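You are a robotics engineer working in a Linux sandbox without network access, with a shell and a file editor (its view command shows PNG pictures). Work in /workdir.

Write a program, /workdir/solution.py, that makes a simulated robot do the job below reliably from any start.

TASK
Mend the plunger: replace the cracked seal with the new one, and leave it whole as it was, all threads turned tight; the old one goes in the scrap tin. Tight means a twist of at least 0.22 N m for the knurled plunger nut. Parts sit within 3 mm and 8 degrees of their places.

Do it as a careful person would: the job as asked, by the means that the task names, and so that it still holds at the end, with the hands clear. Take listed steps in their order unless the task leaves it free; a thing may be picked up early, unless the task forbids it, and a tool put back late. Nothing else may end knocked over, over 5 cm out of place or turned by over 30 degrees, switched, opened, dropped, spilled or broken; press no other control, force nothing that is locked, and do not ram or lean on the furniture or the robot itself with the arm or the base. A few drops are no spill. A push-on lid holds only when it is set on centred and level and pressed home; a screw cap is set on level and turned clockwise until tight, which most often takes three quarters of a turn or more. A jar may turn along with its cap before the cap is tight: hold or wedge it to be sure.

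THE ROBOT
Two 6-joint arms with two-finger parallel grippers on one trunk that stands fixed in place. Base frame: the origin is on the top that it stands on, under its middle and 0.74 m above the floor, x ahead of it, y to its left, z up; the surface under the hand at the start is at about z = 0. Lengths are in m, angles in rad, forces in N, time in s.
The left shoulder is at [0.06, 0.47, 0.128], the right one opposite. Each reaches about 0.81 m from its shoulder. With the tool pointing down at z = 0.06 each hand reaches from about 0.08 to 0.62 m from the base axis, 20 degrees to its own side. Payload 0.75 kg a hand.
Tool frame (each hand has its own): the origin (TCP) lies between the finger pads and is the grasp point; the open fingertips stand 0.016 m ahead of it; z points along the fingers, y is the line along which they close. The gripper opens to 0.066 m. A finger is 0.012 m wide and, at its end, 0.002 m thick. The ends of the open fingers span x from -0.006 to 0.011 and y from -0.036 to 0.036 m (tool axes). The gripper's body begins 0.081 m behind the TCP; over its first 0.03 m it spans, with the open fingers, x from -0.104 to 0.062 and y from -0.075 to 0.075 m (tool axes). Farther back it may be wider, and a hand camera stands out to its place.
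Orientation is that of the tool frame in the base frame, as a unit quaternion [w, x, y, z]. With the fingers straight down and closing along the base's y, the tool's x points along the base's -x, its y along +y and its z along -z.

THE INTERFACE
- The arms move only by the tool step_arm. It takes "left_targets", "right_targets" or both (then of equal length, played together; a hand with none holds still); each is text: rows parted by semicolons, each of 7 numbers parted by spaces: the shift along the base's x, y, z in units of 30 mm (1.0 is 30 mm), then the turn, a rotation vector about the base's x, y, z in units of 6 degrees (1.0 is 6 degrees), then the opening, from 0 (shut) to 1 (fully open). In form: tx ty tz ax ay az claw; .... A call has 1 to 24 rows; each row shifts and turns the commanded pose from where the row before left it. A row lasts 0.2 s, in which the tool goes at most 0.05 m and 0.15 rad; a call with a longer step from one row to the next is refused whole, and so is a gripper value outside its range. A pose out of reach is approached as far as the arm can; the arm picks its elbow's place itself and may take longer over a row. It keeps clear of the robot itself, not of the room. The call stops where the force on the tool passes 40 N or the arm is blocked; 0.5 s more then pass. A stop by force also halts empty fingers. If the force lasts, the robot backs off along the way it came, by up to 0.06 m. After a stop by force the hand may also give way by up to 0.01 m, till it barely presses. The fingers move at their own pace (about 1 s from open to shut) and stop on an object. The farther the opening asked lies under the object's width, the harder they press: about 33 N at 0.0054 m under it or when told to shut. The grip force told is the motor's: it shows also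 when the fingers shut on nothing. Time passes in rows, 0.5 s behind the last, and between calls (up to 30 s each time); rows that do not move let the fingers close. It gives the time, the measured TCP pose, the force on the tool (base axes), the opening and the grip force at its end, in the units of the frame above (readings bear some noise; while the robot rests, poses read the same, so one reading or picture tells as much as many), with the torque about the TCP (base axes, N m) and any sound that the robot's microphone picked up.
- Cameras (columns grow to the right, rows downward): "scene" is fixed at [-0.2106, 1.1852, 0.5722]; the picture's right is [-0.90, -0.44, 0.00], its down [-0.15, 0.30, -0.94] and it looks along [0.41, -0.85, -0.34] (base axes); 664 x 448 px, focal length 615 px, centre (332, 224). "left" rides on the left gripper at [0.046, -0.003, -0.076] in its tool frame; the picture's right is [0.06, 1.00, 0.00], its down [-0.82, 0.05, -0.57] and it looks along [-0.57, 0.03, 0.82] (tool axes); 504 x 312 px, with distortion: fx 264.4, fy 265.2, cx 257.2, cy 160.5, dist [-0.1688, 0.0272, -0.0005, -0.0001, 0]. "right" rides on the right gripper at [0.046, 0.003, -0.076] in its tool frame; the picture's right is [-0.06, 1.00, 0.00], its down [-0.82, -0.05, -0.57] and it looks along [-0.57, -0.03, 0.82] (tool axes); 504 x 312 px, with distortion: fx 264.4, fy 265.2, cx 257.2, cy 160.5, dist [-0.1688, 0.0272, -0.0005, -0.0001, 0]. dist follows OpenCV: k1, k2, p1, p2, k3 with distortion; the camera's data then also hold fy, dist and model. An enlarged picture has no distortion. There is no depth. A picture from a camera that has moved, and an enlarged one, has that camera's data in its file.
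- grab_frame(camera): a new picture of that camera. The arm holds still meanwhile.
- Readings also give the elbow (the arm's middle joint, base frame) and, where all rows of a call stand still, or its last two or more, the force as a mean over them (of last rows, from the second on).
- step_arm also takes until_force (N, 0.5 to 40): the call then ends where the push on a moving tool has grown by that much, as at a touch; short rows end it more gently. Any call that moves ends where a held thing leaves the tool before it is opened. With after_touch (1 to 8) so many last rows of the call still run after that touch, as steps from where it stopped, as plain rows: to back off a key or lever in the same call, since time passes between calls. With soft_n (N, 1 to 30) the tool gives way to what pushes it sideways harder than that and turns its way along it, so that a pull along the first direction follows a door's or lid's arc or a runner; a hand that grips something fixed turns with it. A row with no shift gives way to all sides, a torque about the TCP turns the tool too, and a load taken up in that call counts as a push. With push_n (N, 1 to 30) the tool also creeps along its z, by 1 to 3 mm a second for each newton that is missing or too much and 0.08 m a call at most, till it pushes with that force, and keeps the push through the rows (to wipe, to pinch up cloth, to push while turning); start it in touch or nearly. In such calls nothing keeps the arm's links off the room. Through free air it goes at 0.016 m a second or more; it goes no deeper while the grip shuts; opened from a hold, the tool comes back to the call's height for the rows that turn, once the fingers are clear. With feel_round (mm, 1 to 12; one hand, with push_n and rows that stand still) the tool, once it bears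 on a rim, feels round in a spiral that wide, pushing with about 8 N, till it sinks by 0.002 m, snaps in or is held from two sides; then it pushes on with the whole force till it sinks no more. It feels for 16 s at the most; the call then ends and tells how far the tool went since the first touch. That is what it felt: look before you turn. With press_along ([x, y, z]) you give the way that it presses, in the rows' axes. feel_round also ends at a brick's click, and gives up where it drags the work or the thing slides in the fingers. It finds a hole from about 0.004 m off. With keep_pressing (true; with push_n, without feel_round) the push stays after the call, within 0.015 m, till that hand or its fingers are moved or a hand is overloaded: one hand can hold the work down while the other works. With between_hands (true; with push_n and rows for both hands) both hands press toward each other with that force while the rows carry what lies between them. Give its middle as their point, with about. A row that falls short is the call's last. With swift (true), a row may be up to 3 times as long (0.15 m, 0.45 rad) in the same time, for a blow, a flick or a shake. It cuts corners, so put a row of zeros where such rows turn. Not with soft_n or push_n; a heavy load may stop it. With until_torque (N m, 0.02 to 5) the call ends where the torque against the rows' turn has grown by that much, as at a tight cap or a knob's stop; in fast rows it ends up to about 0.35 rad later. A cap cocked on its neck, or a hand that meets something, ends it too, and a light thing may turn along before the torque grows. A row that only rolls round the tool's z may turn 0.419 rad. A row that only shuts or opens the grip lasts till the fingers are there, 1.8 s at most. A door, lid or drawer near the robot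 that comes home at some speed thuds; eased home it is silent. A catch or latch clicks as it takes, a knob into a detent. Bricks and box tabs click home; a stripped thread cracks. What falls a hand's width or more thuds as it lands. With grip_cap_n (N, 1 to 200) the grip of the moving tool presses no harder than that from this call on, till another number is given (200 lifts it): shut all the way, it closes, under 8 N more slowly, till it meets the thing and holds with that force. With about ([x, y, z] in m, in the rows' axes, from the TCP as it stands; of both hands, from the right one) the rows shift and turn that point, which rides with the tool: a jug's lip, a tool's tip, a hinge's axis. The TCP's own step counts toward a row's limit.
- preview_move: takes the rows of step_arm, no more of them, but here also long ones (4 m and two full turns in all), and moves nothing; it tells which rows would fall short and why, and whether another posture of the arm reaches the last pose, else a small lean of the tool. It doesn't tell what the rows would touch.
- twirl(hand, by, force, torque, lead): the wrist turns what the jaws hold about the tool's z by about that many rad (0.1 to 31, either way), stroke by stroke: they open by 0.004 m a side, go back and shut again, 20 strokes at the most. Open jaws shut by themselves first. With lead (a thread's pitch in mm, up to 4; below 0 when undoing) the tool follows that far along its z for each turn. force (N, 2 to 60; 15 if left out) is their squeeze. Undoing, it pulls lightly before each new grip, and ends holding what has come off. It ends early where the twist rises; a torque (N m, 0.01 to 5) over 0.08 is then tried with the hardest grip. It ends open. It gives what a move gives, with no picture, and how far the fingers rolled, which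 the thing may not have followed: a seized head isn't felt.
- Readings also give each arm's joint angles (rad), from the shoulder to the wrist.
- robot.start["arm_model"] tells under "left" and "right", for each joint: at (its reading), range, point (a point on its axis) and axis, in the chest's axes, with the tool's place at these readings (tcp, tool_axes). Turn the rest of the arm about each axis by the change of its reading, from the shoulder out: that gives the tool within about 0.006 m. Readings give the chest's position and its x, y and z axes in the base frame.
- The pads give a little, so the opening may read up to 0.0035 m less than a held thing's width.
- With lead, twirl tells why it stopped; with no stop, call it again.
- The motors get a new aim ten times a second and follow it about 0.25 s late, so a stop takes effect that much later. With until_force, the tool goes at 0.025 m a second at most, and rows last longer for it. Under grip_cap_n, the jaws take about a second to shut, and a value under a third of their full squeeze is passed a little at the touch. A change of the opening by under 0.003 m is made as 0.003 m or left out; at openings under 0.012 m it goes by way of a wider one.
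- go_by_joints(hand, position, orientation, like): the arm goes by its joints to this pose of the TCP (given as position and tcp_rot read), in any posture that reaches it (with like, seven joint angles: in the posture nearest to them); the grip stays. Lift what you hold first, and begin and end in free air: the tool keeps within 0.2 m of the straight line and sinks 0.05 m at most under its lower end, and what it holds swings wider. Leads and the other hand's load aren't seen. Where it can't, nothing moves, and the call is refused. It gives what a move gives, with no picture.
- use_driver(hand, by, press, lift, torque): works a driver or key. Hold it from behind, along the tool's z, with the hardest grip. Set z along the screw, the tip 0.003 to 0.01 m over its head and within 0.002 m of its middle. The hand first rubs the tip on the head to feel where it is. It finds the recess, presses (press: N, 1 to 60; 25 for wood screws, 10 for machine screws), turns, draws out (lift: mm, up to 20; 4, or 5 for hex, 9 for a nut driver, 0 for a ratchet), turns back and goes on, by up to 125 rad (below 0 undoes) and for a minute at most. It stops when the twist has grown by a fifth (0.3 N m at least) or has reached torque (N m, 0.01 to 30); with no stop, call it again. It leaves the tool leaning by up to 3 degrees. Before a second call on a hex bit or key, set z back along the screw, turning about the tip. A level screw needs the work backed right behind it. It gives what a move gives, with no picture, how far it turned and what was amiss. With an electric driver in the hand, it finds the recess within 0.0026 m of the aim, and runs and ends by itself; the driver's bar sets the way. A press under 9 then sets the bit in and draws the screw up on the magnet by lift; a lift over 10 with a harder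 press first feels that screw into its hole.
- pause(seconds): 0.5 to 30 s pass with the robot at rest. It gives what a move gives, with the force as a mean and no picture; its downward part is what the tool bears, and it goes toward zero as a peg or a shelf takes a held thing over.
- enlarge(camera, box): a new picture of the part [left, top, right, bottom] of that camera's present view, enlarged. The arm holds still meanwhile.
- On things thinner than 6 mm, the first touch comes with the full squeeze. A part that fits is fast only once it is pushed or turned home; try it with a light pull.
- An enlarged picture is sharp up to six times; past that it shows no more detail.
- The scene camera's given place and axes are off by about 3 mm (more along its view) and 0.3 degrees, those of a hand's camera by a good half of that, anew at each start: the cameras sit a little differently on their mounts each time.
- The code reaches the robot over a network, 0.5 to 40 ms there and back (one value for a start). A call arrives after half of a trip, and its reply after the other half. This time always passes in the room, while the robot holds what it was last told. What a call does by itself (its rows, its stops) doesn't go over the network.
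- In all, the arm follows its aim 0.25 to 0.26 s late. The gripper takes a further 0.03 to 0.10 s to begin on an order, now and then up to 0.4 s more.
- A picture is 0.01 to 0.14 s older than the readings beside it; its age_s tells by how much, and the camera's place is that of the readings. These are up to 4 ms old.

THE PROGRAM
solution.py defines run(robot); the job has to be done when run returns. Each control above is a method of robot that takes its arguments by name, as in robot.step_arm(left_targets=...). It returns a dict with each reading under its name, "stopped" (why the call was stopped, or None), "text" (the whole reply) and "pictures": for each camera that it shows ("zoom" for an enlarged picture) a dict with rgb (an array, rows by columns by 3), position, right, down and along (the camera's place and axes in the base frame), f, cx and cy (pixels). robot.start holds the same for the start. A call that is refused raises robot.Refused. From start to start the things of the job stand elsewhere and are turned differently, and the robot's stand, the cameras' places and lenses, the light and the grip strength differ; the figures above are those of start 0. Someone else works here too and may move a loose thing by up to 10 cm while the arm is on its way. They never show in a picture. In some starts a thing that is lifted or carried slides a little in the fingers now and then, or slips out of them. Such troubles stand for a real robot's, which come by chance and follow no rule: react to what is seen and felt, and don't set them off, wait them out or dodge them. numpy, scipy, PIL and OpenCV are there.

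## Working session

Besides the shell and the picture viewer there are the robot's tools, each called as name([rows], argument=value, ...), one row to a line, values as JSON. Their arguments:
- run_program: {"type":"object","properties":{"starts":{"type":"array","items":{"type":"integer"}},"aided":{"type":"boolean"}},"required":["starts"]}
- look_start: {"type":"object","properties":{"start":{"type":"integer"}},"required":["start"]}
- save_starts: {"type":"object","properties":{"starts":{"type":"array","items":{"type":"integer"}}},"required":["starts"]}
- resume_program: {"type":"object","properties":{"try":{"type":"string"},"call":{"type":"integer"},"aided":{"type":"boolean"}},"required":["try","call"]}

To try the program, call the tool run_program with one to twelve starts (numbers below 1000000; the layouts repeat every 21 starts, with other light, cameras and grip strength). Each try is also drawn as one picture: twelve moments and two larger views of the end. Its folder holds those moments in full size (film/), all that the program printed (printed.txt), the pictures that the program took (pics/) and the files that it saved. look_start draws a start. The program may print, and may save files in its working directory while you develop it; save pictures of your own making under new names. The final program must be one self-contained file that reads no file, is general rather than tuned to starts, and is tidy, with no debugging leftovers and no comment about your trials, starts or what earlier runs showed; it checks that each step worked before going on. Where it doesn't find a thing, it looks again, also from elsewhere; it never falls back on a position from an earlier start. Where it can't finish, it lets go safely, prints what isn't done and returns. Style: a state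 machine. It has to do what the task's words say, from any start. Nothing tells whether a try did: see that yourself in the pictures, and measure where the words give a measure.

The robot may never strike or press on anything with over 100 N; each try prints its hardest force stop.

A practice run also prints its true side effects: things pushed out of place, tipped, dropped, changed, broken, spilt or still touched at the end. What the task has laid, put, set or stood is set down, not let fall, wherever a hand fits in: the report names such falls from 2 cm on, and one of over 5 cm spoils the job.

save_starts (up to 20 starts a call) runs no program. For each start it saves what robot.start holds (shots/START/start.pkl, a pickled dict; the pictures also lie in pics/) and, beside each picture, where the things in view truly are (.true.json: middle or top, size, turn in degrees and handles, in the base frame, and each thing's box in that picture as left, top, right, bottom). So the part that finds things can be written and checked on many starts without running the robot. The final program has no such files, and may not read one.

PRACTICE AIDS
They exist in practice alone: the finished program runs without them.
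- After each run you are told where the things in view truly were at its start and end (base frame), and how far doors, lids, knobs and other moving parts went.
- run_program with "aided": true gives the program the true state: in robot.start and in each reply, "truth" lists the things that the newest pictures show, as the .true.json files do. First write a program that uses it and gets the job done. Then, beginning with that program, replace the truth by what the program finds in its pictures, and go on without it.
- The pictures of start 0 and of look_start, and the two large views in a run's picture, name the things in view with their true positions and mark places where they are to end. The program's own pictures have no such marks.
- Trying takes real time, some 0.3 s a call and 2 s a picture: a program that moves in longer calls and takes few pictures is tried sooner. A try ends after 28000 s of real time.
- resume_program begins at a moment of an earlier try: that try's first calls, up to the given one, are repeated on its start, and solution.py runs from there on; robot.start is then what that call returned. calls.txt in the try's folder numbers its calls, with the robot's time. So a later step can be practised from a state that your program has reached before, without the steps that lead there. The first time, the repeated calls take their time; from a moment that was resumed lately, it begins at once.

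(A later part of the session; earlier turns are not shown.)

```bash
cd /workdir; cat dev/job.py
```

```text
# ---------------------------------------------------------------- the job

ROD_TOP = 0.129
NUT_FREE = 0.1276
PITCH = 2 * MM
SWING = 2.8
BEARS, STRAINS, TIGHT = 0.16, 0.24, 0.47
LEANS = np.array([-32, -24, -16, -8, 0, 8, 16, 24, 32, 42, 52]) * DEG
BACK_OFF = frame(UP * -0.042)


class Part:
    """A ring of the plunger, with sizes given in mm; its seat is its foot's height on the rod.

    Upright it is held by its neck, otherwise by its waist: each a height over its foot, and the width there.
    """

    def __init__(self, name, shape, colour, seat, neck, waist=None, either_way=False):
        self.name, self.shape, self.colour, self.either_way = name, shape, colour, either_way
        self.seat = self.height = seat * MM
        self.neck, self.waist = np.array(neck) * MM, np.array(waist or neck) * MM
        self.pose, self.lost, self.searches, self.tried = np.eye(4), False, 0, []

    def rests_at(self, height):
        """Notes its foot's height on the rod; a plain ring that is nearly down lies on its seat."""
        self.height = self.seat if self.shape is not NUT and height < self.seat + 6 * MM else height

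    def seated(self):
        return abs(self.height - self.seat) < 4.5 * MM

    def spot(self):
        return self.shape.spot(self.pose)

    def flat(self):
        return abs(self.pose[2, 2]) > 0.99

    def ready(self):
        return self.flat() and (self.pose[2, 2] > 0 or self.either_way)

    def askew(self, tilt):
        """How far a tilt is from one in which the part can be used."""
        return wrap(2 * tilt) / 2 if self.either_way else wrap(tilt)

    def righting(self, pitch):
        """The tool's lean that takes the part as far toward upright as it goes near the table."""
        return float(np.clip(-self.askew(pitch), LEANS[0], LEANS[-1]))

    def grasp(self):
        return self.neck if self.pose[2, 2] > 0.7 else self.waist

    def gripping(self, rotation):
        return off_ground(around(apply(self.pose, UP * self.grasp()[0]), rotation), max(self.spot()[2], -2 * MM))

    def lose(self, position):
        self.pose, self.lost, self.tried = frame(position * [1, 1, 0]), True, []


class Job:
    """The state machine: each state is a method that returns the next one."""

    MOST_SETBACKS, MOST_STATES, MOST_SEARCHES = 14, 170, 3

    def __init__(self, robot):
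        self.robot = robot
        self.left = self.hand = Hand(robot, "left", (0.34, 0.46, 0.24))
        self.right = Hand(robot, "right", (0.2, -0.32, 0.26))
        self.old = Part("cracked seal", SEAL, "grey", 56, (9, 51), either_way=True)
        self.new = Part("new seal", SEAL, "orange", 56, (12, 51), (9, 51))
        self.nut = Part("nut", NUT, "grey", 115, (8, 34))
        kept = [Part("spacer", SPACER, "brass", 60, (20, 40), (13, 40)),
                Part("upper seal", SEAL, "orange", 86, (9, 51)),
                Part("follower", FOLLOWER, "brass", 90, (19.5, 28), (5, 40)), self.nut]
        self.stack, self.mended = [self.old] + kept, [self.new] + kept
        self.new.lose(np.array([0.35, 0.38, 0]))
        self.table, self.blocked = Table(), []
        self.part = self.tin = None
        self.tight = self.binned = False

    def run(self, state):
        setbacks = 0
        for count in itertools.count():
            if state is None:
                return
            if setbacks > self.MOST_SETBACKS or count > self.MOST_STATES:
                state = self.give_up
            try:
                state = state()
            except (Setback, self.robot.Refused) as setback:
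                print(f"Setback in {state.__name__}: {setback}")
                setbacks += 1
                state = None if state == self.give_up else self.recover

    # ------------------------------------------------------------ states

    def survey(self):
        self.right.jump(self.right.rest)
        self.left.jump((0.14, 0.1, 0.24))
        self.find_stand()
        if self.tin is None:
            self.find_tin()
        return self.choose

    def choose(self):
        """Picks the next step from where the parts are."""
        in_order = self.stack == self.mended[:len(self.stack)]
        in_order = in_order and all(part.seated() or part is self.nut for part in self.stack)
        wanted = (self.mended[len(self.stack):] + [self.old])[0] if in_order else None
        if self.hand.load:
            if self.hand.load is not wanted or self.hand is not self.worker(wanted) or not self.sits_well():
                return self.put_aside
            return self.put_in_tin if wanted is self.old else self.thread_on
        for part in self.loose():
            can_wait = part is self.old and part.searches and not self.tight
            if (part.lost or not part.ready()) and not can_wait:
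                self.part = part
                return self.search if part.lost else self.fetch
        if not in_order:
            return self.undo_nut if self.stack[-1] is self.nut else self.lift_off
        if wanted is self.old and not self.tight:
            return self.tighten
        self.part = wanted
        return self.finish if self.binned else self.fetch

    def search(self):
        """Looks over the table for the part in work, first round where it was last."""
        part = self.part
        if part.searches == self.MOST_SEARCHES:
            return self.give_up
        for hand, pose in self.viewpoints(part.spot(), (self.left, self.right)):
            self.use(hand)
            self.travel(pose)
            view = self.look(WIDE)
            if any(self.identify(self.look(view.box(spot, 0.11)), part, spot) for spot in self.candidates(view, part)):
                if self.confirm(part, hand) is not None:
                    part.searches = 0
                    return self.choose
        part.searches += 1
        raise Setback(f"the {part.name} is not to be seen within reach")

    def undo_nut(self):
        """Turns the nut off its thread; the last stroke begins well before the end and goes past it."""
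        hand, nut = self.use(self.left), self.nut
        self.part, self.tight = nut, False
        self.hover()
        for stroke in range(16):
            before = nut.height
            self.take_nut(-SWING)
            to_go = (NUT_FREE - (nut.height + before) / 2) / PITCH * 2 * np.pi
            off_thread = stroke % 4 == 3 and nut.height < nut.seat + 2 * MM
            turn = 2 * SWING if to_go < 3.8 else min(2 * SWING, to_go - 2.2)
            hand.roll(turn - SWING)
            nut.height = min(nut.height + turn / (2 * np.pi) * PITCH, NUT_FREE)
            if (to_go < 3.8 or off_thread) and self.nut_comes_off():
                self.stack.pop()
                hand.face_ahead()
                return self.choose
            hand.load = None
        raise Setback("the nut does not come off")

    def lift_off(self):
        hand, part = self.use(self.left), self.stack[-1]
        self.part = part
        hand.grip(part.neck[1] + 16 * MM)
        if not self.on_rod(self.hover(), part):
            raise Setback(f"the {part.name} does not show on the rod")
        self.reach_for(around(self.on_axis(part.neck[0], part.pose)[:3, 3], self.at_rod(part)))
        hand.take(part)
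        hand.go(hand.carrying(self.on_axis(ROD_TOP + 0.014)), pace=0.01, free=False)
        self.stack.pop()
        return self.choose

    def put_aside(self):
        """Sets the load down on a bare place, as near upright as the hand can turn it."""
        hand, part = self.hand, self.hand.load
        for _ in range(4):
            rest = self.plan_rest(self.free_spots(part))
            spot = part.shape.spot(rest)
            self.travel(frame(spot + UP * 0.095, attitude(np.arctan2(-rest[0, 1], rest[1, 1]))))
            self.look()
            if self.room_at(spot, part) > part.shape.radius() + 0.012:
                break
        self.set_down(self.plan_rest([(0, spot)]))
        self.confirm(part, hand)
        return self.choose

    def fetch(self):
        """Picks up the part in work; where its own hand cannot, the other one does and hands it on by the table."""
        part = self.part
        grip = self.confirm(part, self.worker(part))
        self.binned = part is self.old and bool(part.tried) and self.in_tin(part)
        if grip is None or self.binned:
            return self.choose
        hand = self.hand
        part.tried.append(grip)
        self.reach_for(grip, height=2 * MM)
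        hand.take(part)
        hand.lift(hand.place()[2, 3] + 0.03, pace=0.015, free=False)
        self.look()
        return self.choose

    def thread_on(self):
        """Brings the load's hole over the rod and lowers it to its seat, or the nut to its thread."""
        hand, part = self.hand, self.hand.load
        self.hover()
        for _ in range(6):
            if not self.line_up():
                return self.put_aside
            if self.start_nut() if part is self.nut else self.slip_over():
                break
            hand.go(hand.carrying(self.on_axis(ROD_TOP + 0.008, yaw=hand.yaw())), pace=0.01, free=False)
            hand.face_ahead()
        else:
            raise Setback(f"the {part.name} does not go onto the rod")
        if part is not self.nut:
            seat = self.on_axis(part.seat - 3 * MM, frame(self.foot() * [1, 1, 0]))
            hand.go(hand.carrying(seat), pace=0.01, free=False)
        felt = self.foot()[2]
        part.rests_at(felt)
        self.stack.append(part)
        hand.release()
        if part is not self.nut:
            if not self.on_rod(self.hover(), part):
                raise Setback(f"the {part.name} does not show on the rod")
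            part.rests_at(min(felt, part.height))
        return self.choose

    def tighten(self):
        """Runs the nut down its thread; the last of the way goes in steps, with the twist read after each."""
        hand, nut = self.use(self.left), self.nut
        self.part = nut
        if apart(hand.place(), self.on_axis(nut.height))[0] > 0.03:
            self.hover()
        runs_free = True
        for _ in range(12):
            self.take_nut(SWING)
            hand.lift(hand.place()[2, 3] - 2 * MM, free=False)
            free = (nut.height - nut.seat - 3 * MM) / PITCH * 2 * np.pi * runs_free
            stiff = free > 0.3 and hand.roll(max(SWING - free, -SWING), until_torque=BEARS)["stopped"]
            tight = not stiff and self.pull_tight()
            nut.height = max(nut.seat, nut.height - (SWING - hand.q[5]) / (2 * np.pi) * PITCH)
            hand.release()
            if tight or stiff:
                if not self.on_rod(self.hover(), nut):
                    raise Setback("the nut does not show on the rod")
                if not nut.seated():
                    break
                if tight:
                    self.tight = True
                    return self.choose
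                runs_free = False
        return self.undo_nut

    def put_in_tin(self):
        hand, part = self.hand, self.hand.load
        if self.tin is None:
            self.find_tin()
        for _ in range(5):
            middle = self.tin[:3, 3]
            self.travel(frame(UP * 0.05) @ hand.carrying(self.plan_rest([(0, middle)])))
            if not self.sight_tin(self.look(WIDE), self.tin):
                self.find_tin()
            elif np.linalg.norm(self.tin[:3, 3] - middle) < 0.012:
                break
        else:
            raise Setback("the scrap tin does not show from above")
        self.set_down(self.plan_rest([(0, self.tin[:3, 3] + UP * 4 * MM)]))
        self.binned = self.confirm(part, hand) is not None and self.in_tin(part)
        return self.choose

    def recover(self):
        """Gets the hand clear, and finds out whether the part in work is held, on the rod or lost."""
        hand, part = self.hand, self.part
        hand.note(self.robot.pause(seconds=1.0))
        place = hand.place()
        at_rod = hand.stand is not None and np.linalg.norm((place - hand.stand)[:2, 3]) < 0.04 and place[2, 3] > 0.06
        if hand.load and not hand.holds():
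            hand.load.lose(place[:3, 3])
        if not hand.holds() or not hand.load or hand.load in self.stack:
            hand.load = None
            hand.grip(0.066)
        hand.lift(max(place[2, 3], ROD_TOP + 0.05 if at_rod else 0.09), pace=0.015, free=False)
        if abs(hand.q[3]) < 0.2:
            hand.face_ahead()
        self.travel(self.outlook(hand, place[:3, 3]), free=False)
        hand.jump(hand.pose[:3, 3] + UP * 0.01)
        if self.left.stand is None:
            return self.survey
        if at_rod and part and not hand.load and (part.lost or part in self.stack):
            self.stack = [other for other in self.stack if other is not part] + [part]
            part.lost = not self.on_rod(self.hover(), part)
            if part.lost:
                self.stack.pop().lose(hand.stand[:3, 3])
        return self.choose

    def finish(self):
        self.retire()
        print("Done: the new seal is in, the nut is tight and the cracked seal lies in the tin.")

    def give_up(self):
        """Tells what is left to do, sets down what is held and takes the hand away."""
        undone = [f"fit the {part.name}" for part in self.mended if part not in self.stack]
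        undone += ["tighten the nut"] * (not self.tight) + ["put the cracked seal in the tin"] * (not self.binned)
        print("Not done:", ", ".join(undone))
        hand = self.hand
        if hand.load and hand.load not in self.stack and hand.holds():
            self.set_down(self.plan_rest(self.free_spots(hand.load)))
        hand.load = None
        hand.grip(0.066)
        self.retire()

    # ------------------------------------------------------------ sharing out the work

    def worker(self, part):
        return self.right if part is self.old else self.left

    def other(self, hand):
        return self.left if hand is self.right else self.right

    def travel(self, pose, **options):
        self.hand.travel(pose, self.clutter(), **options)

    def retire(self):
        self.travel(frame(self.hand.rest, attitude()), free=False)

    def use(self, hand):
        """Makes this the working hand, with the other out of its way."""
        if hand is not self.hand:
            self.retire()
            self.hand = hand
        if hand.stand is None:
            self.find_stand()
        return hand

    # ------------------------------------------------------------ the plunger

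    def stand(self):
        return self.hand.stand if self.hand.stand is not None else self.other(self.hand).stand

    def plunger(self, parts):
        shape = STAND
        for part in parts:
            shape = shape.plus(part.shape, part.height)
        return shape

    def on_axis(self, height, base=None, yaw=None):
        """An upright pose at a height over the stand's middle or another base, turned away from the shoulder."""
        foot = (self.stand() if base is None else base)[:3, 3]
        return frame(foot + UP * height, turned(self.hand.bearing(self.stand()[:3, 3]) if yaw is None else yaw))
< truncated lines 351-497 >
...  unmasked = view.free.copy()
        self.mask_others(view, part)
        fit = fit_shape(view, part.shape, spot, 0.02)
        if fit is None or fit.merit < 0.58:
            return False
        view.free = unmasked
        evidence, colours = PartFit(view, part.shape, fit.place).evidence, colours_of(view, part.shape, fit.place)
        for other in self.loose():
            if other.colour in colours and other.shape is not part.shape:
                rival = fit_shape(view, other.shape, part.shape.spot(fit.place), 0.01)
                if rival and rival.evidence > 1.25 * evidence:
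                    return False
        return self.accept(view, part, fit, 0.58)

    def locate(self, view, part):
        """Whether a close picture shows a loose part as it was thought to lie, or clearly otherwise; notes how."""
        shape, turns = part.shape, [0] if part.flat() else [0, -0.15, 0.15, -0.3, 0.3]
        matches = find_shape(view, shape, part.spot(), 0.018, [turned(turn) @ part.pose[:3, :3] for turn in turns])
        expected = max((PartFit(view, shape, pose) for pose in [part.pose] + [pose for _, pose in matches]),
                       key=lambda fit: fit.evidence)
        other = fit_shape(view, shape, part.spot(), 0.04)
        if other and other.evidence > 1.1 * expected.evidence and self.accept(view, part, other, 0.58):
            return True
        return self.accept(view, part, expected, 0.45)

    def accept(self, view, part, fit, least):
        shape, pose = part.shape, fit.place
        can_lie = on_top(pose[:3, 3]) and np.linalg.norm((shape.spot(pose) - self.stand()[:3, 3])[:2]) > 0.03
        if fit.merit < least or not can_lie or part.colour not in colours_of(view, shape, pose):
            return False
        if shape.mirrored and pose[:3, 2] @ part.pose[:3, 2] < -0.2:
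            pose = shape.inverted(pose)
        part.pose, part.lost = shape.levelled(pose), False
        return True

    def confirm(self, part, hand):
        """Looks at a loose part from just short of the grip on it, and returns that grip."""
        hand, grip = self.plan_grip(part, hand)
        for _ in range(4):
            if grip is None:
                break
            self.use(hand)
            if abs(hand.gap - part.grasp()[1] - 16 * MM) > 4 * MM:
                hand.grip(part.grasp()[1] + 16 * MM)
            self.travel(grip @ BACK_OFF)
            if not self.locate(self.look(), part):
                break
            before, (hand, grip) = grip, self.plan_grip(part, hand)
            if grip is not None and hand is self.hand and np.all(np.less(apart(grip, before), (0.012, 0.15))):
                return grip
        part.lost, part.tried = True, []
        return None

    def sight_tin(self, view, pose):
        """Fits the tin's rim near a pose; it counts only where that fixes the tin's place both ways."""
        poses = [inv(view.eye) @ frame([*pose[:2, 3], z * MM], pose[:3, :3]) for z in (0, 7, -7, 14)]
        fit = best_fit(view, TIN, poses, [0.02, 0.02, 0.004, 0.02, 0.02, 0.15], (0.15, 0.15))
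        if fit.support < 0.8 or fit.count < 30 or fit.doubt[:2].max() > 3 * MM:
            return False
        seen = view.eye @ fit.pose
        self.tin = frame(seen[:3, 3], turned(np.arctan2(seen[1, 0], seen[0, 0])))
        return True

    def spot_tin(self, view):
        score, square = find_square(view, "red", 0.065, 0.02)
        return score > 0.25 and self.sight_tin(view, square)

    def find_tin(self):
        near = np.array([0.35, -0.1, 0]) if self.tin is None else self.tin[:3, 3]
        for _, pose in self.viewpoints(near, [self.hand]):
            self.travel(pose)
            if self.spot_tin(self.look(WIDE)):
                return
        raise Setback("the scrap tin is not to be seen")

    def in_tin(self, part):
        return self.tin is not None and np.abs(apply(inv(self.tin), part.spot())[:2]).max() < 0.05

    # ------------------------------------------------------------ room on the table

    def clutter(self, leaving_out=None, tall=False):
        """The things to keep clear of; with tall, also the robot's own posts and the far edge of its room."""
        clutter, stand = Clutter(), self.stand()
        if stand is not None:
            clutter.add(stand, 0.0155, 0, (0.07, 0.07))
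            clutter.add(stand, 0.056, 0.024)
            clutter.add(stand, ROD_TOP, 0.009)
            for part in self.stack:
                clutter.add(stand, part.height + part.shape.height(), part.shape.radius())
        for part in self.loose():
            if part is not leaving_out and not part.lost:
                top = apply(part.pose, part.shape.hull())[:, 2].max()
                clutter.add(frame(part.spot()), top, part.shape.radius() * (1 if part.flat() else 1.2))
        if self.tin is not None:
            for quarter in range(4):
                clutter.add(self.tin @ frame(rotation=turned(quarter * np.pi / 2)) @ frame([0.064, 0, 0]),
                            0.036, 0.007, (0, 0.064))
        if tall:
            for foot in (np.zeros(3), self.left.points[0], self.right.points[0]):
                clutter.add(frame(foot), 0.4, 0.06)
            clutter.add(frame([0.75, 0, 0]), 0.1, 0, (0.2, 1))
        return clutter

    def room(self, part):
        taken = [(other.spot(), other.shape.radius()) for other in self.loose() if other is not part and not other.lost]
        return self.table.room(taken + [(self.stand()[:3, 3], 0.085)] + [(spot, 0.02) for spot in self.blocked])

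    def room_at(self, spot, part):
        return self.room(part).flat[np.linalg.norm(self.table.points - spot, axis=-1).argmin()]

    def free_spots(self, part):
        """Bare places within reach, with their costs; within both hands' reach if the part is to change hands."""
        points = self.table.points
        shared = self.worker(part) is not self.hand or part is self.old
        wish = np.array([0.2, -0.01, 0]) if shared else self.stand()[:3, 3] + [-0.16, 0.04, 0]
        cost = np.linalg.norm(points - wish, axis=-1) + 20 * np.maximum(0.05 - self.room(part), 0)
        cost += 20 * np.maximum(0.13 - points[..., 0], 0)
        for hand in (self.left, self.right) if shared else (self.hand,):
            cost += 20 * np.maximum(np.linalg.norm(points[..., :2] - hand.points[0, :2], axis=-1) - 0.53, 0)
        cost, points = cost[::3, ::3].ravel(), points[::3, ::3].reshape(-1, 3)
        order = cost.argsort()
        return [(cost[at], points[at]) for at in np.r_[order[:12], order[12:400:5]]]

    def cheapest(self, hand, part, options):
        """Of options (cost, the tool's poses, result): the least cost and its result.

        Brushing a thing adds to the cost; running deep into one rules the option out.
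        """
        clutter, points = self.clutter(part, tall=True), tool_points(min(part.grasp()[1] + 16 * MM, 0.066))
        depths = np.array([max(0, clutter.depths(poses, points, 3 * MM).max()) for _, poses, _ in options])
        costs = [cost for cost, _, _ in options] + 100 * depths
        for at in np.argsort(costs):
            if depths[at] < 0.022 and all(hand.manages(pose) for pose in options[at][1]):
                return costs[at], options[at][2]
        return np.inf, None

    def grips(self, hand, part):
        """Grips on a loose part: those cost least that lean little and let it be stood upright."""
        bearing, usual = hand.bearing(part.spot()), self.rod_lean(part) * (part is not self.old)
        along = np.arctan2(part.pose[1, 2], part.pose[0, 2])
        yaws = bearing + np.arange(-135, 136, 15) * DEG if part.flat() else along + np.array([0, np.pi])
        for yaw, lean in itertools.product(yaws, [usual, *LEANS]):
            grip = part.gripping(attitude(yaw, lean))
            pitch = tilt_of(part.pose[:3, :3], yaw) - lean
            cost = 0.3 * abs(lean - usual) + max(0, abs(part.askew(pitch + part.righting(pitch))) - 0.4)
            cost += 0.02 * abs(wrap(yaw - bearing)) + 0.03 * abs(wrap(yaw - hand.yaw()))
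            cost += 0.3 * sum(apart(grip, tried)[1] < 0.4 for tried in part.tried)
            yield cost, [grip, grip @ BACK_OFF], grip

    def plan_grip(self, part, hand):
        """The hand that is to take a loose part, this one if it can do so well, and its grip (None if out of reach)."""
        cost, grip = self.cheapest(hand, part, list(self.grips(hand, part)))
        if cost > 0.8:
            other = self.other(hand)
            other_cost, other_grip = self.cheapest(other, part, list(self.grips(other, part)))
            if other_cost + 0.8 < cost:
                return other, other_grip
        return hand, grip

    def plan_rest(self, spots):
        """The pose in which to let go of the load, at one of these spots (given with their costs).

        A part that is upside down is turned onto its side, and one that would only fall back is set
        down as it is; either goes where there is room to take it again with the fingers leaning.
        """
        hand, part = self.hand, self.hand.load
        pitch = hand.pitch()
        righted, flat = wrap(pitch + part.righting(pitch)), pitch - wrap(2 * pitch) / 2
        unfinished, hopeless = abs(part.askew(righted)) > np.array([50, 110]) * DEG
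        options = []
        for (cost, spot), turn in itertools.product(spots, np.array([0, -30, 30, -60, 60, -90, 90]) * DEG):
            yaw = hand.bearing(spot) + turn
            next_grips = [around(spot + UP * 0.012, attitude(yaw, lean)) for lean in LEANS[[0, -1]]] * int(unfinished)
            for tilt, more, penalty in ((flat if hopeless else righted, next_grips, 0), (pitch, [], 1.5)):
                rest = part.shape.resting(spot, turned(yaw, tilt))
                options.append((cost + 0.02 * abs(turn) + penalty, [hand.carrying(rest)] + more, rest))
        rest = self.cheapest(hand, part, options)[1]
        if rest is None:
            raise Setback(f"there is no place within reach for the {part.name}")
        return rest

    # ------------------------------------------------------------ handling

    def reach_for(self, pose, across=1.2 * MM, height=1.2 * MM):
        goal = self.hand.reading(pose)
        if np.linalg.norm(self.hand.miss(goal)[:3]) > 6 * MM:
            self.hand.move(goal, pace=0.015)
        self.hand.settle(goal, across, height)

    def set_down(self, rest):
        """Lowers the load onto the ground and lets go; it settles on the nearest of its faces."""
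        hand, part = self.hand, self.hand.load
        spot, yaw = part.shape.spot(rest), np.arctan2(-rest[0, 1], rest[1, 1])
        pose, tilt = off_ground(hand.carrying(rest), spot[2]), tilt_of(rest[:3, :3], yaw)
        if np.any(np.greater(apart(pose, hand.place()), (0.1, 0.1))):
            self.travel(frame(UP * 0.035) @ pose)
        hand.go(frame(UP * -4 * MM) @ pose, pace=0.012, free=False)
        if hand.place()[2, 3] > pose[2, 3] + 0.022:
            self.blocked.append(spot)
            raise Setback(f"the {part.name} does not get down to the ground")
        settled = min((0, part.shape.lying, np.pi), key=lambda face: abs(face - abs(tilt)))
        part.pose, part.tried = part.shape.resting(spot, turned(yaw, np.copysign(settled, tilt))), []
        hand.relax()
        hand.release()

    def line_up(self):
        """Brings the load's hole just over the rod's end and checks that in a picture, while it sits well."""
        hand = self.hand
        for _ in range(4):
            if not self.sits_well():
                break
            self.reach_for(hand.carrying(self.on_axis(ROD_TOP + 5 * MM)), 0.5 * MM)
            if not self.sight(self.look()):
                raise Setback("the stand does not show past the load")
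            if np.linalg.norm((self.foot() - hand.stand[:3, 3])[:2]) < 0.9 * MM:
                break
        return self.sits_well()

    def slip_over(self):
        hand = self.hand
        for depth in (7 * MM, 11 * MM):
            hand.go(hand.carrying(self.on_axis(ROD_TOP - depth)), pace=0.004, free=False)
            if self.foot()[2] < ROD_TOP - 4 * MM:
                return True
        return False

    def start_nut(self):
        """Sets the nut on the rod's end and gives it the first turn without letting go.

        A push then tells whether the thread has taken it: upside down, it just slides on.
        """
        hand = self.hand

        def at(height):
            return hand.carrying(self.on_axis(height, yaw=hand.yaw()))

        hand.roll(SWING)
        self.sight(self.look())
        self.reach_for(at(ROD_TOP + 3 * MM), 0.5 * MM)
        hand.go(at(NUT_FREE - 3 * MM), pace=0.004, free=False)
        self.stack.append(self.nut)
        stopped = hand.roll(-SWING, 0.3, until_torque=0.15)["stopped"]
        hand.go(at(NUT_FREE - 9 * MM), pace=0.004, free=False)
        seen = self.sight(self.look())
        off = self.foot() - self.on_axis(NUT_FREE)[:3, 3]
        slid = seen and off[2] < -5.5 * MM
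        taken = seen and not slid and not stopped and np.linalg.norm(off[:2]) < 1.8 * MM and off[2] < 0.6 * MM
        if not taken:
            hand.go(at(NUT_FREE - 3 * MM), pace=0.004, free=False)
            hand.roll(SWING)
        self.stack.pop()
        if slid:
            hand.hold = NUT.inverted(hand.hold)
            raise Setback("the nut is upside down")
        return taken

    def take_nut(self, angle):
        """With open jaws, turns the wrist to this angle; then grips the nut on the wrist's axis."""
        hand, nut = self.hand, self.nut
        hand.grip(nut.neck[1] + 16 * MM)
        hand.roll(angle)
        view = self.look()
        if not (self.sight(view) and self.on_rod(view, nut)):
            raise Setback("the nut does not show on the rod")
        self.reach_for(around(nut.pose[:3, 3], attitude(hand.yaw()), np.array([0.5, 0, 13.5]) * MM), 0.9 * MM)
        hand.take(nut)

    def nut_comes_off(self):
        """Lifts the nut a little and sees whether the stand has stayed behind."""
        hand = self.hand
        height, rise = hand.place()[2, 3], hand.rise
        hand.lift(height + 0.012, pace=0.006, free=False)
        if self.sight(self.look()) and self.foot()[2] > self.nut.height + 4 * MM:
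            hand.lift(ROD_TOP + 0.04, pace=0.01)
            return True
        hand.rise = rise
        hand.lift(height, pace=0.006, free=False)
        return False

    def pull_tight(self):
        """Turns on till the twist reads tight, or has long been near that with the fingers sliding."""
        hand, twist, strain = self.hand, 0.0, 0.0
        while hand.aim[5] > 0.01 - SWING and twist < TIGHT and strain < 0.8:
            twist = hand.roll(hand.aim[5] - (0.04 if twist > BEARS else 0.18))[hand.name + "_wrist_torque"][2]
            strain += max(0, twist - STRAINS)
        hand.roll(hand.q[5])
        return twist >= TIGHT or strain >= 0.8


def run(robot):
    job = Job(robot)
    job.run(job.survey)
```

```bash
cd /workdir; sed -n 345,500p dev/job.py
```

```text
        return shape

    def on_axis(self, height, base=None, yaw=None):
        """An upright pose at a height over the stand's middle or another base, turned away from the shoulder."""
        foot = (self.stand() if base is None else base)[:3, 3]
        return frame(foot + UP * height, turned(self.hand.bearing(self.stand()[:3, 3]) if yaw is None else yaw))

    def rod_lean(self, part):
        """The tool's lean at the rod: none, unless that is near the end of the arm's reach."""
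        beyond = self.left.reach(self.stand()[:3, 3]) - 0.53
        return 0.0 if part is self.nut else float(np.clip(5 * beyond, 0, 0.25))

    def at_rod(self, part):
        return attitude(self.hand.bearing(self.stand()[:3, 3]), self.rod_lean(part))

    def foot(self):
        return (self.hand.place() @ self.hand.hold)[:3, 3]

    def sits_well(self):
        hand, part = self.hand, self.hand.load
        askew = abs(part.askew(hand.pitch() + self.rod_lean(part)))
        return hand.hold_seen and askew < (4.5 if part is self.nut else 13) * DEG

    # ------------------------------------------------------------ looking

    def look(self, box=CLOSE):
        view = self.hand.look(box)
        self.table.note(view)
        return view

    def outlook(self, hand, point, turn=0.0, distance=0.15):
        """A pose from which the camera shows a point on the table, facing away from the shoulder but for a turn."""
        bearing = hand.bearing(point)
        point = hand.points[0] * [1, 1, 0] + turned(bearing) @ [np.clip(hand.reach(point), 0.33, 0.62), 0, 0.21]
        return frame(point, attitude(bearing + turn)) @ frame([distance, 0, 0])

    def viewpoints(self, near, hands):
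        """Hands and their poses to search from, those that best show this point first."""
        clutter, options = self.clutter(tall=True), []
        for hand in hands:
            points = [near] + [hand.points[0] + turned(bearing * DEG) @ [reach, 0, 0]
                               for bearing in range(-80, 81, 32) for reach in (0.33, 0.51)]
            for point, turn in itertools.product(points, (0, -1, 1)):
                pose = self.outlook(hand, point, turn)
                clear = pose[0, 3] > 0.08 and clutter.depths([pose], tool_points(0.066), 0)[0] < 0
                if clear and on_top(point, 0.1) and hand.manages(pose):
                    cost = np.linalg.norm((point - near)[:2]) + 0.25 * (hand is not self.hand) + 0.2 * abs(turn)
                    options.append((cost, hand, pose))
        return [option[1:] for option in sorted(options, key=lambda option: option[0])]

    def find_stand(self):
        """Looks for the stand's plate, from elsewhere when need be, and fits the whole stand there."""
        hand, known = self.hand, self.stand()
        near = np.array([0.4, 0.1, 0]) if known is None else known[:3, 3]
        poses = [None if known is None else self.outlook(hand, near, 0, 0.19)]
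        poses += [pose for _, pose in self.viewpoints(near, [hand])]
        for count in range(10):
            pose = poses.pop(0) if poses else None
            if pose is not None:
                self.travel(pose)
            view = self.look(WIDE)
            score, square = find_square(view, "grey", 0.07, 0.014)
            if score < 0.3:
                continue
            shape, spread = self.plunger(self.stack), [0.02, 0.02, 0.01, 0.06, 0.06, 0.1]
            fit = best_fit(view, shape, [inv(view.eye) @ square], spread, (0.03, 0.03), UP * 0.03)
            quarters = [fit.pose @ frame(rotation=turned(quarter * np.pi / 2)) for quarter in range(4)]
            fit = max((Fit(view, shape, pose, spread, 4, UP * 0.03) for pose in quarters), key=lambda fit: fit.support)
            if fit.support > (0.75 if count < 4 else 0.65) and fit.count > 300:
                hand.learn(view, fit.pose)
                self.spot_tin(view)
                return
            if count % 2 == 0:
                poses.insert(0, self.outlook(hand, square[:3, 3]))
        raise Setback("the stand is not to be seen")

    def sight(self, view):
        """Fits the stand near where it was last seen, leaving out the part in work."""
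        hand = self.hand
        pose = inv(view.eye) @ hand.stand
        settled = [part for part in self.stack if part is not self.part]
        screens = [(part.shape, pose @ frame(UP * part.height)) for part in self.stack
                   if part is self.part and part is not hand.load]
        tilt = 0.004 if hand.load else 0.01
        fit = best_fit(view, self.plunger(settled), [pose], [5 * MM, 5 * MM, 3 * MM, tilt, tilt, 0.04],
                       (0.1, 0.1), UP * 0.14, screens)
        if fit.support < 0.62 or fit.count < 70:
            return False
        hand.learn(view, fit.pose)
        return True

    def hover(self):
        """Goes over the rod, makes sure of the stand's place from there and returns that picture."""
        hand = self.hand
        for _ in range(5):
            over = self.on_axis(ROD_TOP + 0.016)
            goal = hand.carrying(over) if hand.load else around(over[:3, 3] + UP * 9 * MM, self.at_rod(self.part))
            if np.linalg.norm((hand.place() - over)[:2, 3]) < 0.015 and hand.place()[2, 3] < goal[2, 3] - 0.01:
                hand.lift(goal[2, 3], pace=0.02)
                if abs(hand.q[5]) > 0.3:
                    hand.face_ahead()
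            self.travel(goal)
            view = self.look()
            if not self.sight(view):
                self.find_stand()
            elif apart(self.on_axis(ROD_TOP + 0.016), over)[0] < 0.012:
                return view
        raise Setback("the stand does not show from above")

    def on_rod(self, view, part):
        """Whether the picture shows a part on top of the others on the rod; notes how high."""
        stand = inv(view.eye) @ self.hand.stand
        heights = [part.height] + list(np.arange(part.seat, ROD_TOP + 2 * MM, 2 * MM))
        spread = [0.7 * MM, 0.7 * MM, 2 * MM, 0.01, 0.01, 1e-5]
        fit = best_fit(view, part.shape, [stand @ frame(UP * height) for height in heights], spread, (0.004, 0.004),
                       screens=[(self.plunger(self.stack[:-1]), stand)])
        if fit.support < 0.6 or fit.count < 30:
            return False
        part.pose = frame((view.eye @ fit.pose)[:3, 3])
        part.rests_at(part.pose[2, 3])
        return True

    def loose(self):
        return [part for part in self.mended + [self.old] if part not in self.stack and part is not self.hand.load]

    def mask_others(self, view, part):
        back = inv(view.eye)
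        for other in self.loose():
            if other is not part and not other.lost:
                view.cover(apply(back @ other.pose, other.shape.hull()), 0)
        for other in self.stack:
            view.cover(apply(back @ self.on_axis(other.height), other.shape.hull()), 0)

    def candidates(self, view, part):
        """Spots at which a wide picture seems to show a part, the likeliest first."""
        plan = Plan(view, 7 * MM, TOP + 0.03, 0.06)
        self.mask_others(view, part)
        near = np.linalg.norm(plan.points[..., :2] - view.eye[:2, 3], axis=-1) < 0.4
        matches = []
        for point in plan.points[plan.seen & near]:
            found = find_shape(view, part.shape, point, 0.036)
            matches += [match for match in found[:3] if part.colour in colours_of(view, part.shape, match[1])][:1]
        matches.sort(key=lambda match: -match[0])
        fits = [fit_shape(view, part.shape, part.shape.spot(pose), 0.01) for _, pose in matches[:6]]
        spots = []
        for fit in sorted((fit for fit in fits if fit and fit.merit > 0.45), key=lambda fit: -fit.evidence):
            spot = part.shape.spot(fit.place)
            spots += [spot] * all(np.linalg.norm(spot - other) > 0.025 for other in spots)
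        return spots[:3]

    def identify(self, view, part, spot):
        """Whether an enlarged picture shows a lost part at a spot, and not another of its colour; notes how it lies."""
        unmasked = view.free.copy()
        self.mask_others(view, part)
        fit = fit_shape(view, part.shape, spot, 0.02)
        if fit is None or fit.merit < 0.58:
```

```bash
cd /workdir; cat dev/hand.py; cat dev/arm.py
```

```text
# ---------------------------------------------------------------- one hand

TIP = 15.5 * MM
PAD = np.array([2.5, 0, 10.5]) * MM
CLOSE, WIDE = [100, 0, 410, 192], None


def tool_points(gap):
    """Points on the fingers, their tips first, and some millimetres outside the gripper's body and the wrist."""
    points = [(3.75 + across * (5.25 + 0.18 * back), side * (gap / 2 / MM + out * min(2.5 + 0.52 * back, 42)),
               TIP / MM - back) for back in (0, 8, 16, 26, 38, 52, 66, 80)
              for across in (-1, 0, 1) for out in (0, 0.5, 1) for side in (-1, 1)]
    points += [(x, y, z) for x in np.linspace(-110, 68, 13) for y in np.linspace(-81, 81, 12) for z in (-75, -111)]
    points += [(x, y, z) for x in (-45, 0, 45) for y in (-45, 0, 45) for z in range(-140, -270, -40)]
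    return np.array(points) * MM


def off_ground(pose, ground):
    """The tool's pose, raised till the fingertips are clear of the ground."""
    tips = apply(pose, [(-1.5 * MM, 0, TIP), (9 * MM, 0, TIP)])[:, 2].min()
    return frame(UP * max(0, ground + 4 * MM - tips)) @ pose


def around(point, rotation, pad=PAD):
    """The tool's pose with its pads either side of a point."""
    return frame(point - rotation @ pad, rotation)


class Hand(Arm):
    """An arm with its camera, its load, and what pictures have shown of the errors in its readings."""

    def __init__(self, robot, name, rest):
        super().__init__(robot, name)
        view = View(robot.start["pictures"][name])
        self.rest = np.array(rest)
        self.given = inv(view.pose) @ self.pose
        self.mount = Fit(view, finger_edges(self.gap), self.given, [3 * MM] * 3 + [0.002] * 3, 12).pose
        self.offsets, self.rise = np.zeros(6), 0.0
        self.stand = self.load = self.hold = None
        self.hold_seen = True

    def send(self, aims, turn_most=0.145, **options):
        reply = super().send(aims, turn_most, **options)
        if self.load and not self.holds():
            raise Setback(f"the {self.load.name} is no longer in the fingers")
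        return reply

    def place(self):
        """The tool's true pose."""
        return frame(self.pose[:3, 3] + UP * self.rise, self.forward(self.q + self.offsets)[0][:3, :3])

    def yaw(self):
        place = self.place()
        return float(np.arctan2(-place[0, 1], place[1, 1]))

    def reading(self, pose):
        """What the arm reads when its tool truly has this pose."""
        position = pose[:3, 3] - UP * self.rise
        q = self.joints(frame(position, pose[:3, :3]))
        error = self.forward(q + self.offsets)[0][:3, :3] @ self.forward(q)[0][:3, :3].T
        return frame(position, error.T @ pose[:3, :3])

    def learn(self, view, seen):
        """The stand is upright on the table: seeing it gives the tool's true tilt and height."""
        tool, stand = self.place(), view.eye @ seen
        level = swing(stand[:3, 2], UP)
        offset = level @ (stand[:3, 3] - tool[:3, 3])
        self.offsets[3:] += np.linalg.solve(self.forward(self.q + self.offsets)[1][3:, 3:], rotvec(level))
        self.rise = -offset[2] - self.pose[2, 3]
        self.stand = frame((tool[:3, 3] + offset) * [1, 1, 0], level @ stand[:3, :3])
        view.eye = self.place() @ inv(self.mount)

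    def look(self, box=CLOSE):
        """A new picture, with the fingers masked; so is the load, once its pose in them is measured."""
        if box is WIDE:
            view = View(self.robot.grab_frame(camera=self.name)["pictures"][self.name])
        else:
            view = View(self.robot.enlarge(camera=self.name, box=box)["pictures"]["zoom"])
        self.pose = frame((view.pose @ self.given)[:3, 3], self.pose[:3, :3])
        view.eye = self.place() @ inv(self.mount)
        for side in (-1, 1):
            view.cover(apply(self.mount, finger_hull(self.gap, side)), 0.008 * view.focal[0])
        if self.load:
            self.inspect(view)
            view.cover(apply(self.mount @ self.hold, self.load.shape.hull()), 0.012 * view.focal[0])
        return view

    def inspect(self, view):
        """Measures how the load sits in the fingers."""
        pinch = UP * apply(inv(self.hold), PAD)[2]
        pinched = apply(self.hold, pinch) * [1, 0, 1]
        spread = [3 * MM, 0.7 * MM, 3 * MM, 0.012, 0.06, 1e-5]
        for turns, least in (([0, -8, 8, -17, 17, -28, 28], 0.6), ([-40, 40, -55, 55, -70, 70, -90, 90], 0.7)):
            poses = [self.mount @ frame(pinched + deeper * UP, FLIP @ turned(0, self.pitch() + turn * DEG))
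                     @ frame(-pinch) for turn in turns for deeper in (0, -4 * MM, 4 * MM)]
            fit = best_fit(view, self.load.shape, poses, spread, (0.005, 0.12), pinch)
            self.hold_seen = fit.support > least
            if self.hold_seen:
                self.hold = inv(self.mount) @ fit.pose
                return

    def pitch(self):
        """The load's tilt when the fingers point straight down."""
        return tilt_of(FLIP @ self.hold[:3, :3], 0)

    def holds(self):
        return self.gap > 0.015

    def take(self, part):
        """Shuts the fingers on a part."""
        self.grip(0)
        if all(abs(self.gap + 1.5 * MM - width) > 4 * MM for _, width in (part.neck, part.waist)):
            raise Setback(f"the fingers missed the {part.name}")
        self.load, self.hold = part, inv(self.place()) @ part.pose
        self.hold = frame(self.hold[:3, 3] * [1, 0, 1], FLIP @ turned(0, self.pitch()))
        self.hold_seen = True

    def release(self):
        self.load = None
        self.grip(self.gap + 11 * MM)

    def carrying(self, pose):
        """The tool's pose when the load has this one."""
        return pose @ inv(self.hold)

    def go(self, pose, **options):
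        self.move(self.reading(pose), **options)

    def lift(self, height, **options):
        """Goes straight up or down till the tool's origin is at this height."""
        pose = self.pose.copy()
        pose[2, 3] = height - self.rise
        self.move(pose, **options)

    def points_of_tool(self):
        load = [apply(self.hold, self.load.shape.hull())] if self.load else []
        return np.vstack([tool_points(self.gap)] + load)

    def travel(self, goal, clutter, **options):
        """Goes up, across by the joints as high as the things on the way call for, and down."""
        goal = self.reading(goal)
        if np.linalg.norm((goal - self.pose)[:2, 3]) < 0.012 and apart(goal, self.pose)[1] < 0.2:
            return self.move(goal, **options)
        change = self.joints(goal) - self.q
        count = int(max(np.linalg.norm((goal - self.pose)[:2, 3]) / 0.033, np.abs(change).max() / 0.14)) + 2
        way = self.q + np.outer(np.linspace(0, 1, count), change)
        stops = np.array([self.forward(q)[0] for q in way])
        places = [frame(stop[:3, 3] + UP * self.rise, self.forward(q + self.offsets)[0][:3, :3])
                  for stop, q in zip(stops, way)]
        heights = stops[:, 2, 3] + clutter.depths(places, self.points_of_tool(), 0.02, 0.035) + 0.014
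        heights = np.maximum(maximum_filter1d(heights, 3), stops[:, 2, 3])
        stops[:, 2, 3] = np.minimum(np.maximum.accumulate(heights), np.maximum.accumulate(heights[::-1])[::-1])
        self.move(*stops, goal, **options)

    def face_ahead(self):
        """Unwinds the wrist till the camera looks away from the shoulder."""
        self.roll(0)


# ---------------------------------------------------------------- one arm

class Setback(Exception):
    """A step did not work: the job takes stock and tries again."""


class Arm:
    """Moves one arm by its readings, and leads each joint across the dead band of its friction."""

    JOINTS = [0, 1, 3, 4, 5, 6]
    SLACK = np.array([0.8, 1.5, 1.5, 1.5, 1.5, 4.0]) * 0.001
    LEAST_ELBOW, MOST_ELBOW, LEAST_WRIST = 0.62, 2.6, 0.35

    def __init__(self, robot, name):
        self.robot, self.name = robot, name
        start, model = robot.start, robot.start["arm_model"][name]
        chest = frame(start["chest position"], np.array(start["chest axes"]).T)
        self.home = np.array(model["at"])[self.JOINTS]
        self.limits = np.array(model["range"])[self.JOINTS]
        self.limits[2], self.limits[4, 0] = (self.LEAST_ELBOW, self.MOST_ELBOW), self.LEAST_WRIST
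        self.axes = unit(np.array(model["axis"])[self.JOINTS] @ chest[:3, :3].T)
        self.points = apply(chest, np.array(model["point"])[self.JOINTS])
        tool = Rotation.from_matrix(np.array(model["tool_axes"]).T).as_matrix()
        self.home_pose = chest @ frame(model["tcp"], tool)
        self.note(start)
        self.trim = np.zeros(6)
        self.aim = self.q + self.sag(self.q)
        self.opening = 1.0

    def note(self, reply):
        self.reply = reply
        self.q = np.array(reply[self.name + "_joint angles"])[self.JOINTS]
        self.pose = frame(reply[self.name + "_position"], self.forward(self.q)[0][:3, :3])
        self.gap = reply[self.name + "_finger_gap"]

    def forward(self, q):
        """The tool's pose and the Jacobian at these joint angles."""
        pose, axes, points = np.eye(4), [], []
        for axis, point, change in zip(self.axes, self.points, q - self.home):
            axes.append(pose[:3, :3] @ axis)
            points.append(apply(pose, point))
            turn = rot(axis * change)
            pose = pose @ frame(point - turn @ point, turn)
        pose = pose @ self.home_pose
        return pose, np.hstack([np.cross(axes, pose[:3, 3] - np.array(points)), axes]).T

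    def solve(self, pose, q):
        """The joint angles near q for a pose; at the end of the arm's reach the tool leans."""
        weights, (low, high) = np.array([1, 1, 1, 0.03, 0.03, 0.03]), self.limits.T
        for _ in range(30):
            now, jacobian = self.forward(q)
            miss = np.r_[pose[:3, 3] - now[:3, 3], rotvec(pose[:3, :3] @ now[:3, :3].T)] * weights
            step = np.linalg.lstsq(jacobian * weights[:, None], miss, rcond=1e-4)[0]
            stuck = ((q <= low) & (step < 0)) | ((q >= high) & (step > 0))
            if stuck.any():
                step = np.linalg.lstsq(jacobian * weights[:, None] * ~stuck, miss, rcond=1e-4)[0]
            q = np.clip(q + step / max(1, np.abs(step).max() / 0.3), low, high)
            if np.abs(step).max() < 1e-5:
                break
        return q

    def reach(self, position):
        return float(np.linalg.norm(np.asarray(position)[:2] - self.points[0, :2]))

    def bearing(self, position):
        way = np.asarray(position)[:2] - self.points[0, :2]
        return float(np.arctan2(way[1], way[0]))

    def joints(self, pose):
        """The joint angles for a pose in the arm's usual posture."""
        bearing, sense = self.bearing(pose[:3, 3]), self.axes[0, 2]
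        roll = wrap(bearing - np.arctan2(-pose[0, 1], pose[1, 1]))
        return self.solve(pose, np.array([sense * bearing, 0.4, 1.3, 0, 1.3, sense * roll]))

    def manages(self, pose):
        if self.reach(pose[:3, 3]) > 0.7:
            return False
        q = self.joints(pose)
        distance, angle = apart(self.forward(q)[0], pose)
        at_ease = q[2] < self.MOST_ELBOW - 0.1 and q[4] > self.LEAST_WRIST + 0.2 and abs(q[5]) < 2.75
        return distance < MM and angle < DEG and at_ease

    def sag(self, q):
        """How far the aim lies from a joint that friction does not hold either way."""
        return np.array([0, -51 * self.reach(self.forward(q)[0][:3, 3]), -8, 0, 0, 0]) * 0.001 + self.trim

    def band(self):
        """Half the dead band of each joint; the shoulder's grows with the reach."""
        return np.array([2.2, 38 * self.reach(self.pose[:3, 3]), 6, 4, 4.5, 3]) * 0.001

    def lead(self):
        return self.aim - self.q - self.sag(self.q)

    def send(self, aims, turn_most=0.145, **options):
        """Plays joint aims as rows."""
        rows, before = [], self.forward(self.aim)[0]
        for aim in aims:
            after = self.forward(aim)[0]
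            shift, turn = after[:3, 3] - before[:3, 3], rotvec(after[:3, :3] @ before[:3, :3].T)
            count = int(max(np.linalg.norm(shift) / 0.048, np.linalg.norm(turn) / turn_most)) + 1
            row = np.r_[shift / 0.03 / count, turn / (6 * DEG) / count, self.opening]
            rows += [" ".join(f"{value:.5f}" for value in row)] * count
            before = after
        for first in range(0, len(rows), 24):
            text = ";".join(rows[first:first + 24])
            self.note(self.robot.step_arm(**{self.name + "_targets": text}, **options))
            if self.reply["stopped"]:
                break
        self.aim = self.q.copy() if self.reply["stopped"] else np.array(aims[-1])
        if self.reply["stopped"] and "until_torque" not in options:
            raise Setback(self.reply["stopped"])
        return self.reply

    def jump(self, position):
        """Goes through free air to a place, fingers down; after that the aim is known exactly."""
        like = self.robot.start[self.name + "_joint angles"]
        self.note(self.robot.go_by_joints(hand=self.name, position=[float(value) for value in position],
                                          orientation=[0, 0, 1, 0], like=like))
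        self.aim, self.trim = self.solve(frame(position, attitude()), self.q), np.zeros(6)

    def follow(self, path, free=True):
        """Drives the joints along a path. In free air, a lag beyond the dead band trims the aims."""
        band = self.band()
        resting, aims = self.q, []
        lead = np.clip(self.lead(), -band, band)
        for q in path:
            driven = np.abs(q - resting) > self.SLACK
            lead = np.where(driven, np.sign(q - resting) * band, lead)
            resting = np.where(driven, q, resting)
            aims.append(resting + lead + self.sag(q))
        was = self.q
        self.send(aims)
        if free:
            if np.linalg.norm((self.forward(resting)[0] - self.pose)[:3, 3]) > 0.03:
                self.aim = self.q + self.sag(self.q)
                raise Setback("the arm did not get where it was sent")
            lag = self.lead()
            excess = np.where(np.abs(self.q - was) > 0.01, lag - lead, lag - np.clip(lag, -band, band))
            self.trim = np.clip(self.trim + excess, -0.06, 0.06)

    def move(self, *goals, pace=0.035, free=True):
        """Goes straight from pose to pose, as the arm reads them, by pace m a row and gently downward."""
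        start, path = self.pose, [self.q]
        origin = self.forward(self.q)[0][:3, 3] - start[:3, 3]
        for goal in goals:
            shift, turn = goal[:3, 3] - start[:3, 3], rotvec(goal[:3, :3] @ start[:3, :3].T)
            count = int(max(np.linalg.norm(shift) / pace, -shift[2] / 0.02, np.linalg.norm(turn) / 0.12)) + 1
            for part in np.arange(1, count + 1) / count:
                pose = frame(origin + start[:3, 3] + shift * part, rot(turn * part) @ start[:3, :3])
                path.append(self.solve(pose, path[-1]))
            start = goal
        self.follow(path[1:], free)

    def roll(self, angle, step=0.4, **options):
        """Turns only the wrist's last joint, to this angle."""
        turn = angle - self.aim[5]
        count = int(abs(turn) / step) + 1
        aims = [self.aim + np.eye(6)[5] * turn * part for part in np.arange(1, count + 1) / count]
        return self.send(aims, 0.41, **options)

    def miss(self, goal):
        return np.r_[goal[:3, 3] - self.pose[:3, 3], rotvec(goal[:3, :3] @ self.pose[:3, :3].T)]

    def settle(self, goal, across, height=1.2 * MM):
        """Trims the pose, mostly with the light joints, till it is that near the goal or will come no nearer."""
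        trim = self.trim
        for _ in range(7):
            miss = self.miss(goal)
            level = np.linalg.norm(miss[3:]) < 1.0 * DEG
            if np.hypot(*miss[:2]) < across and abs(miss[2]) < height and level:
                return
            if np.linalg.norm(miss[:3]) > 6 * MM or not level:
                self.move(goal)
            else:
                ease = np.array([2, 10 if abs(miss[2]) > 0.8 * height else 0, 0, 10, 10, 10]) * 0.001
                scale = np.array([0.3 * MM, 0.3 * MM, 0.6 * MM, DEG, DEG, DEG])
                slopes = self.forward(self.q)[1] * ease / scale[:, None]
                step = np.linalg.solve(slopes.T @ slopes + np.eye(6), slopes.T @ (miss / scale))
                self.follow([self.q + ease * step])
            self.trim = np.clip(self.trim, trim - 0.01, trim + 0.01)

    def relax(self):
        """Stops pressing on what the tool touches."""
        self.send([self.q + self.sag(self.q)])

    def grip(self, gap):
        self.opening = float(np.clip(gap / 0.066, 0, 1))
        self.send([self.aim])
```

```bash
cd /workdir; ls runs | tail -5; ls runs/023; cat /tmp/sum.py; python3 /tmp/sum.py 023 | cut -c1-700
```

```text
023_start140
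023_start142
023_start144
023_start146
023_start153
import sys,glob,re
for d in sorted(glob.glob('/workdir/runs/'+sys.argv[1]+'*')):
    L=open(d+'/out.txt').read().split('\n'); s=[]
    for l in L:
        m=re.match(r'\[(\d+) (\d+)s\] ([A-Z_]+) ?(.*)',l)
        if m:
            k=m[3]; a={'UNDO_NUT':'U','LIFT_OFF':'L','PUT_ASIDE':'P','FETCH':'F','THREAD_ON':'T','TIGHTEN':'TI','PUT_IN_TIN':'TIN','RECOVER':'R','SEARCH':'S','FINISH':'END','SURVEY':''}.get(k)
            if a is not None: s.append(a+(m[4][:1] if a in'PFTS' and a else '').replace('n','N' if 'nut' in m[4] else 'n')+(f'@{m[1]}' if a in('S','R') else ''))
            elif k=='DROP': s.append('<drop>')
            elif k=='SETBACK' and 'no longer' not in l: s.append('<'+re.sub(r'stopped in row \d+ \(\w+ hand\): ','',m[4][9:])[:34]+'>')
    print(d.split('/')[-1],' '.join(s))
023_start111  Sn@5 U PN L Pf L Pu L Ps L Pc Fn Tn Fs Ts Fu Tu Ff Tf FN TN TI Fc TIN END
023_start127  Sn@5 U PN L Pf L Pu L Ps L Pc Fn Tn Fs <the fingers missed the spacer')> R@183 Fs Ss@192 Fs Ts Fu Tu Ff Tf FN TN TI Fc TIN END
023_start129  Sn@5 U PN L Pf L Pu L Ps L Pc Fn Tn Fs Ts Fu Tu Ff Tf FN TN TI Fc Sc@419 Fc TIN END
023_start131  Sn@5 U PN L Pf L Pu L Ps L Pc Fn Tn Fs Ts Fu Tu Ff Tf FN TN TI Fc TIN END
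023_start133  Sn@5 U PN L Pf L Pu L <the held thing left the tool; the > R@130 L Ps L Pc Fn Tn Fs Ts Fu Tu Ff Tf FN TN TI Fc TIN END
023_start136  Sn@5 U PN L Pf L Pu L Ps L Pc Fn Tn Fs Ts Fu Tu Ff Tf FN TN TI Fc Sc@411 Fc TIN END
023_start138  Sn@5 U PN L Pf L Pu L Ps L Pc Fn Tn Fs Ts Fu Tu Ff Tf FN TN TI Fc TIN END
023_start140  Sn@5 U PN L Pf L Pu L Ps L Pc Fn Tn Fs Ts <the held thing left the tool; the > R@191 Ss@197 Fs Ts Fu Tu Ff Tf FN TN PN FN <the held thing left the tool; the > R@347 SN@353 FN TN TI Fc TIN END
023_start142  Sn@5 U PN L Pf L Pu L Ps L Pc Fn Tn Fs Ts Fu Tu Ff Tf FN TN TI Fc TIN END
023_start144  Sn@5 U PN L Pf L Pu L Ps L Pc Fn Tn Fs Ts Fu Tu Ff Tf FN TN PN FN TN PN FN TN PN FN TN TI Fc TIN END
023_start146  Sn@5 U PN L Pf L Pu L Ps L Pc Fn Tn Fs Ts Fu Tu Ff Tf FN TN PN FN TN TI Fc TIN END
023_start153  Sn@5 U PN L Pf L Pu L Ps L Pc Fn Tn Fs Ts Fu Tu Ff Tf FN TN TI Fc TIN ENDls: cannot access 'runs/023': No such file or directory
```

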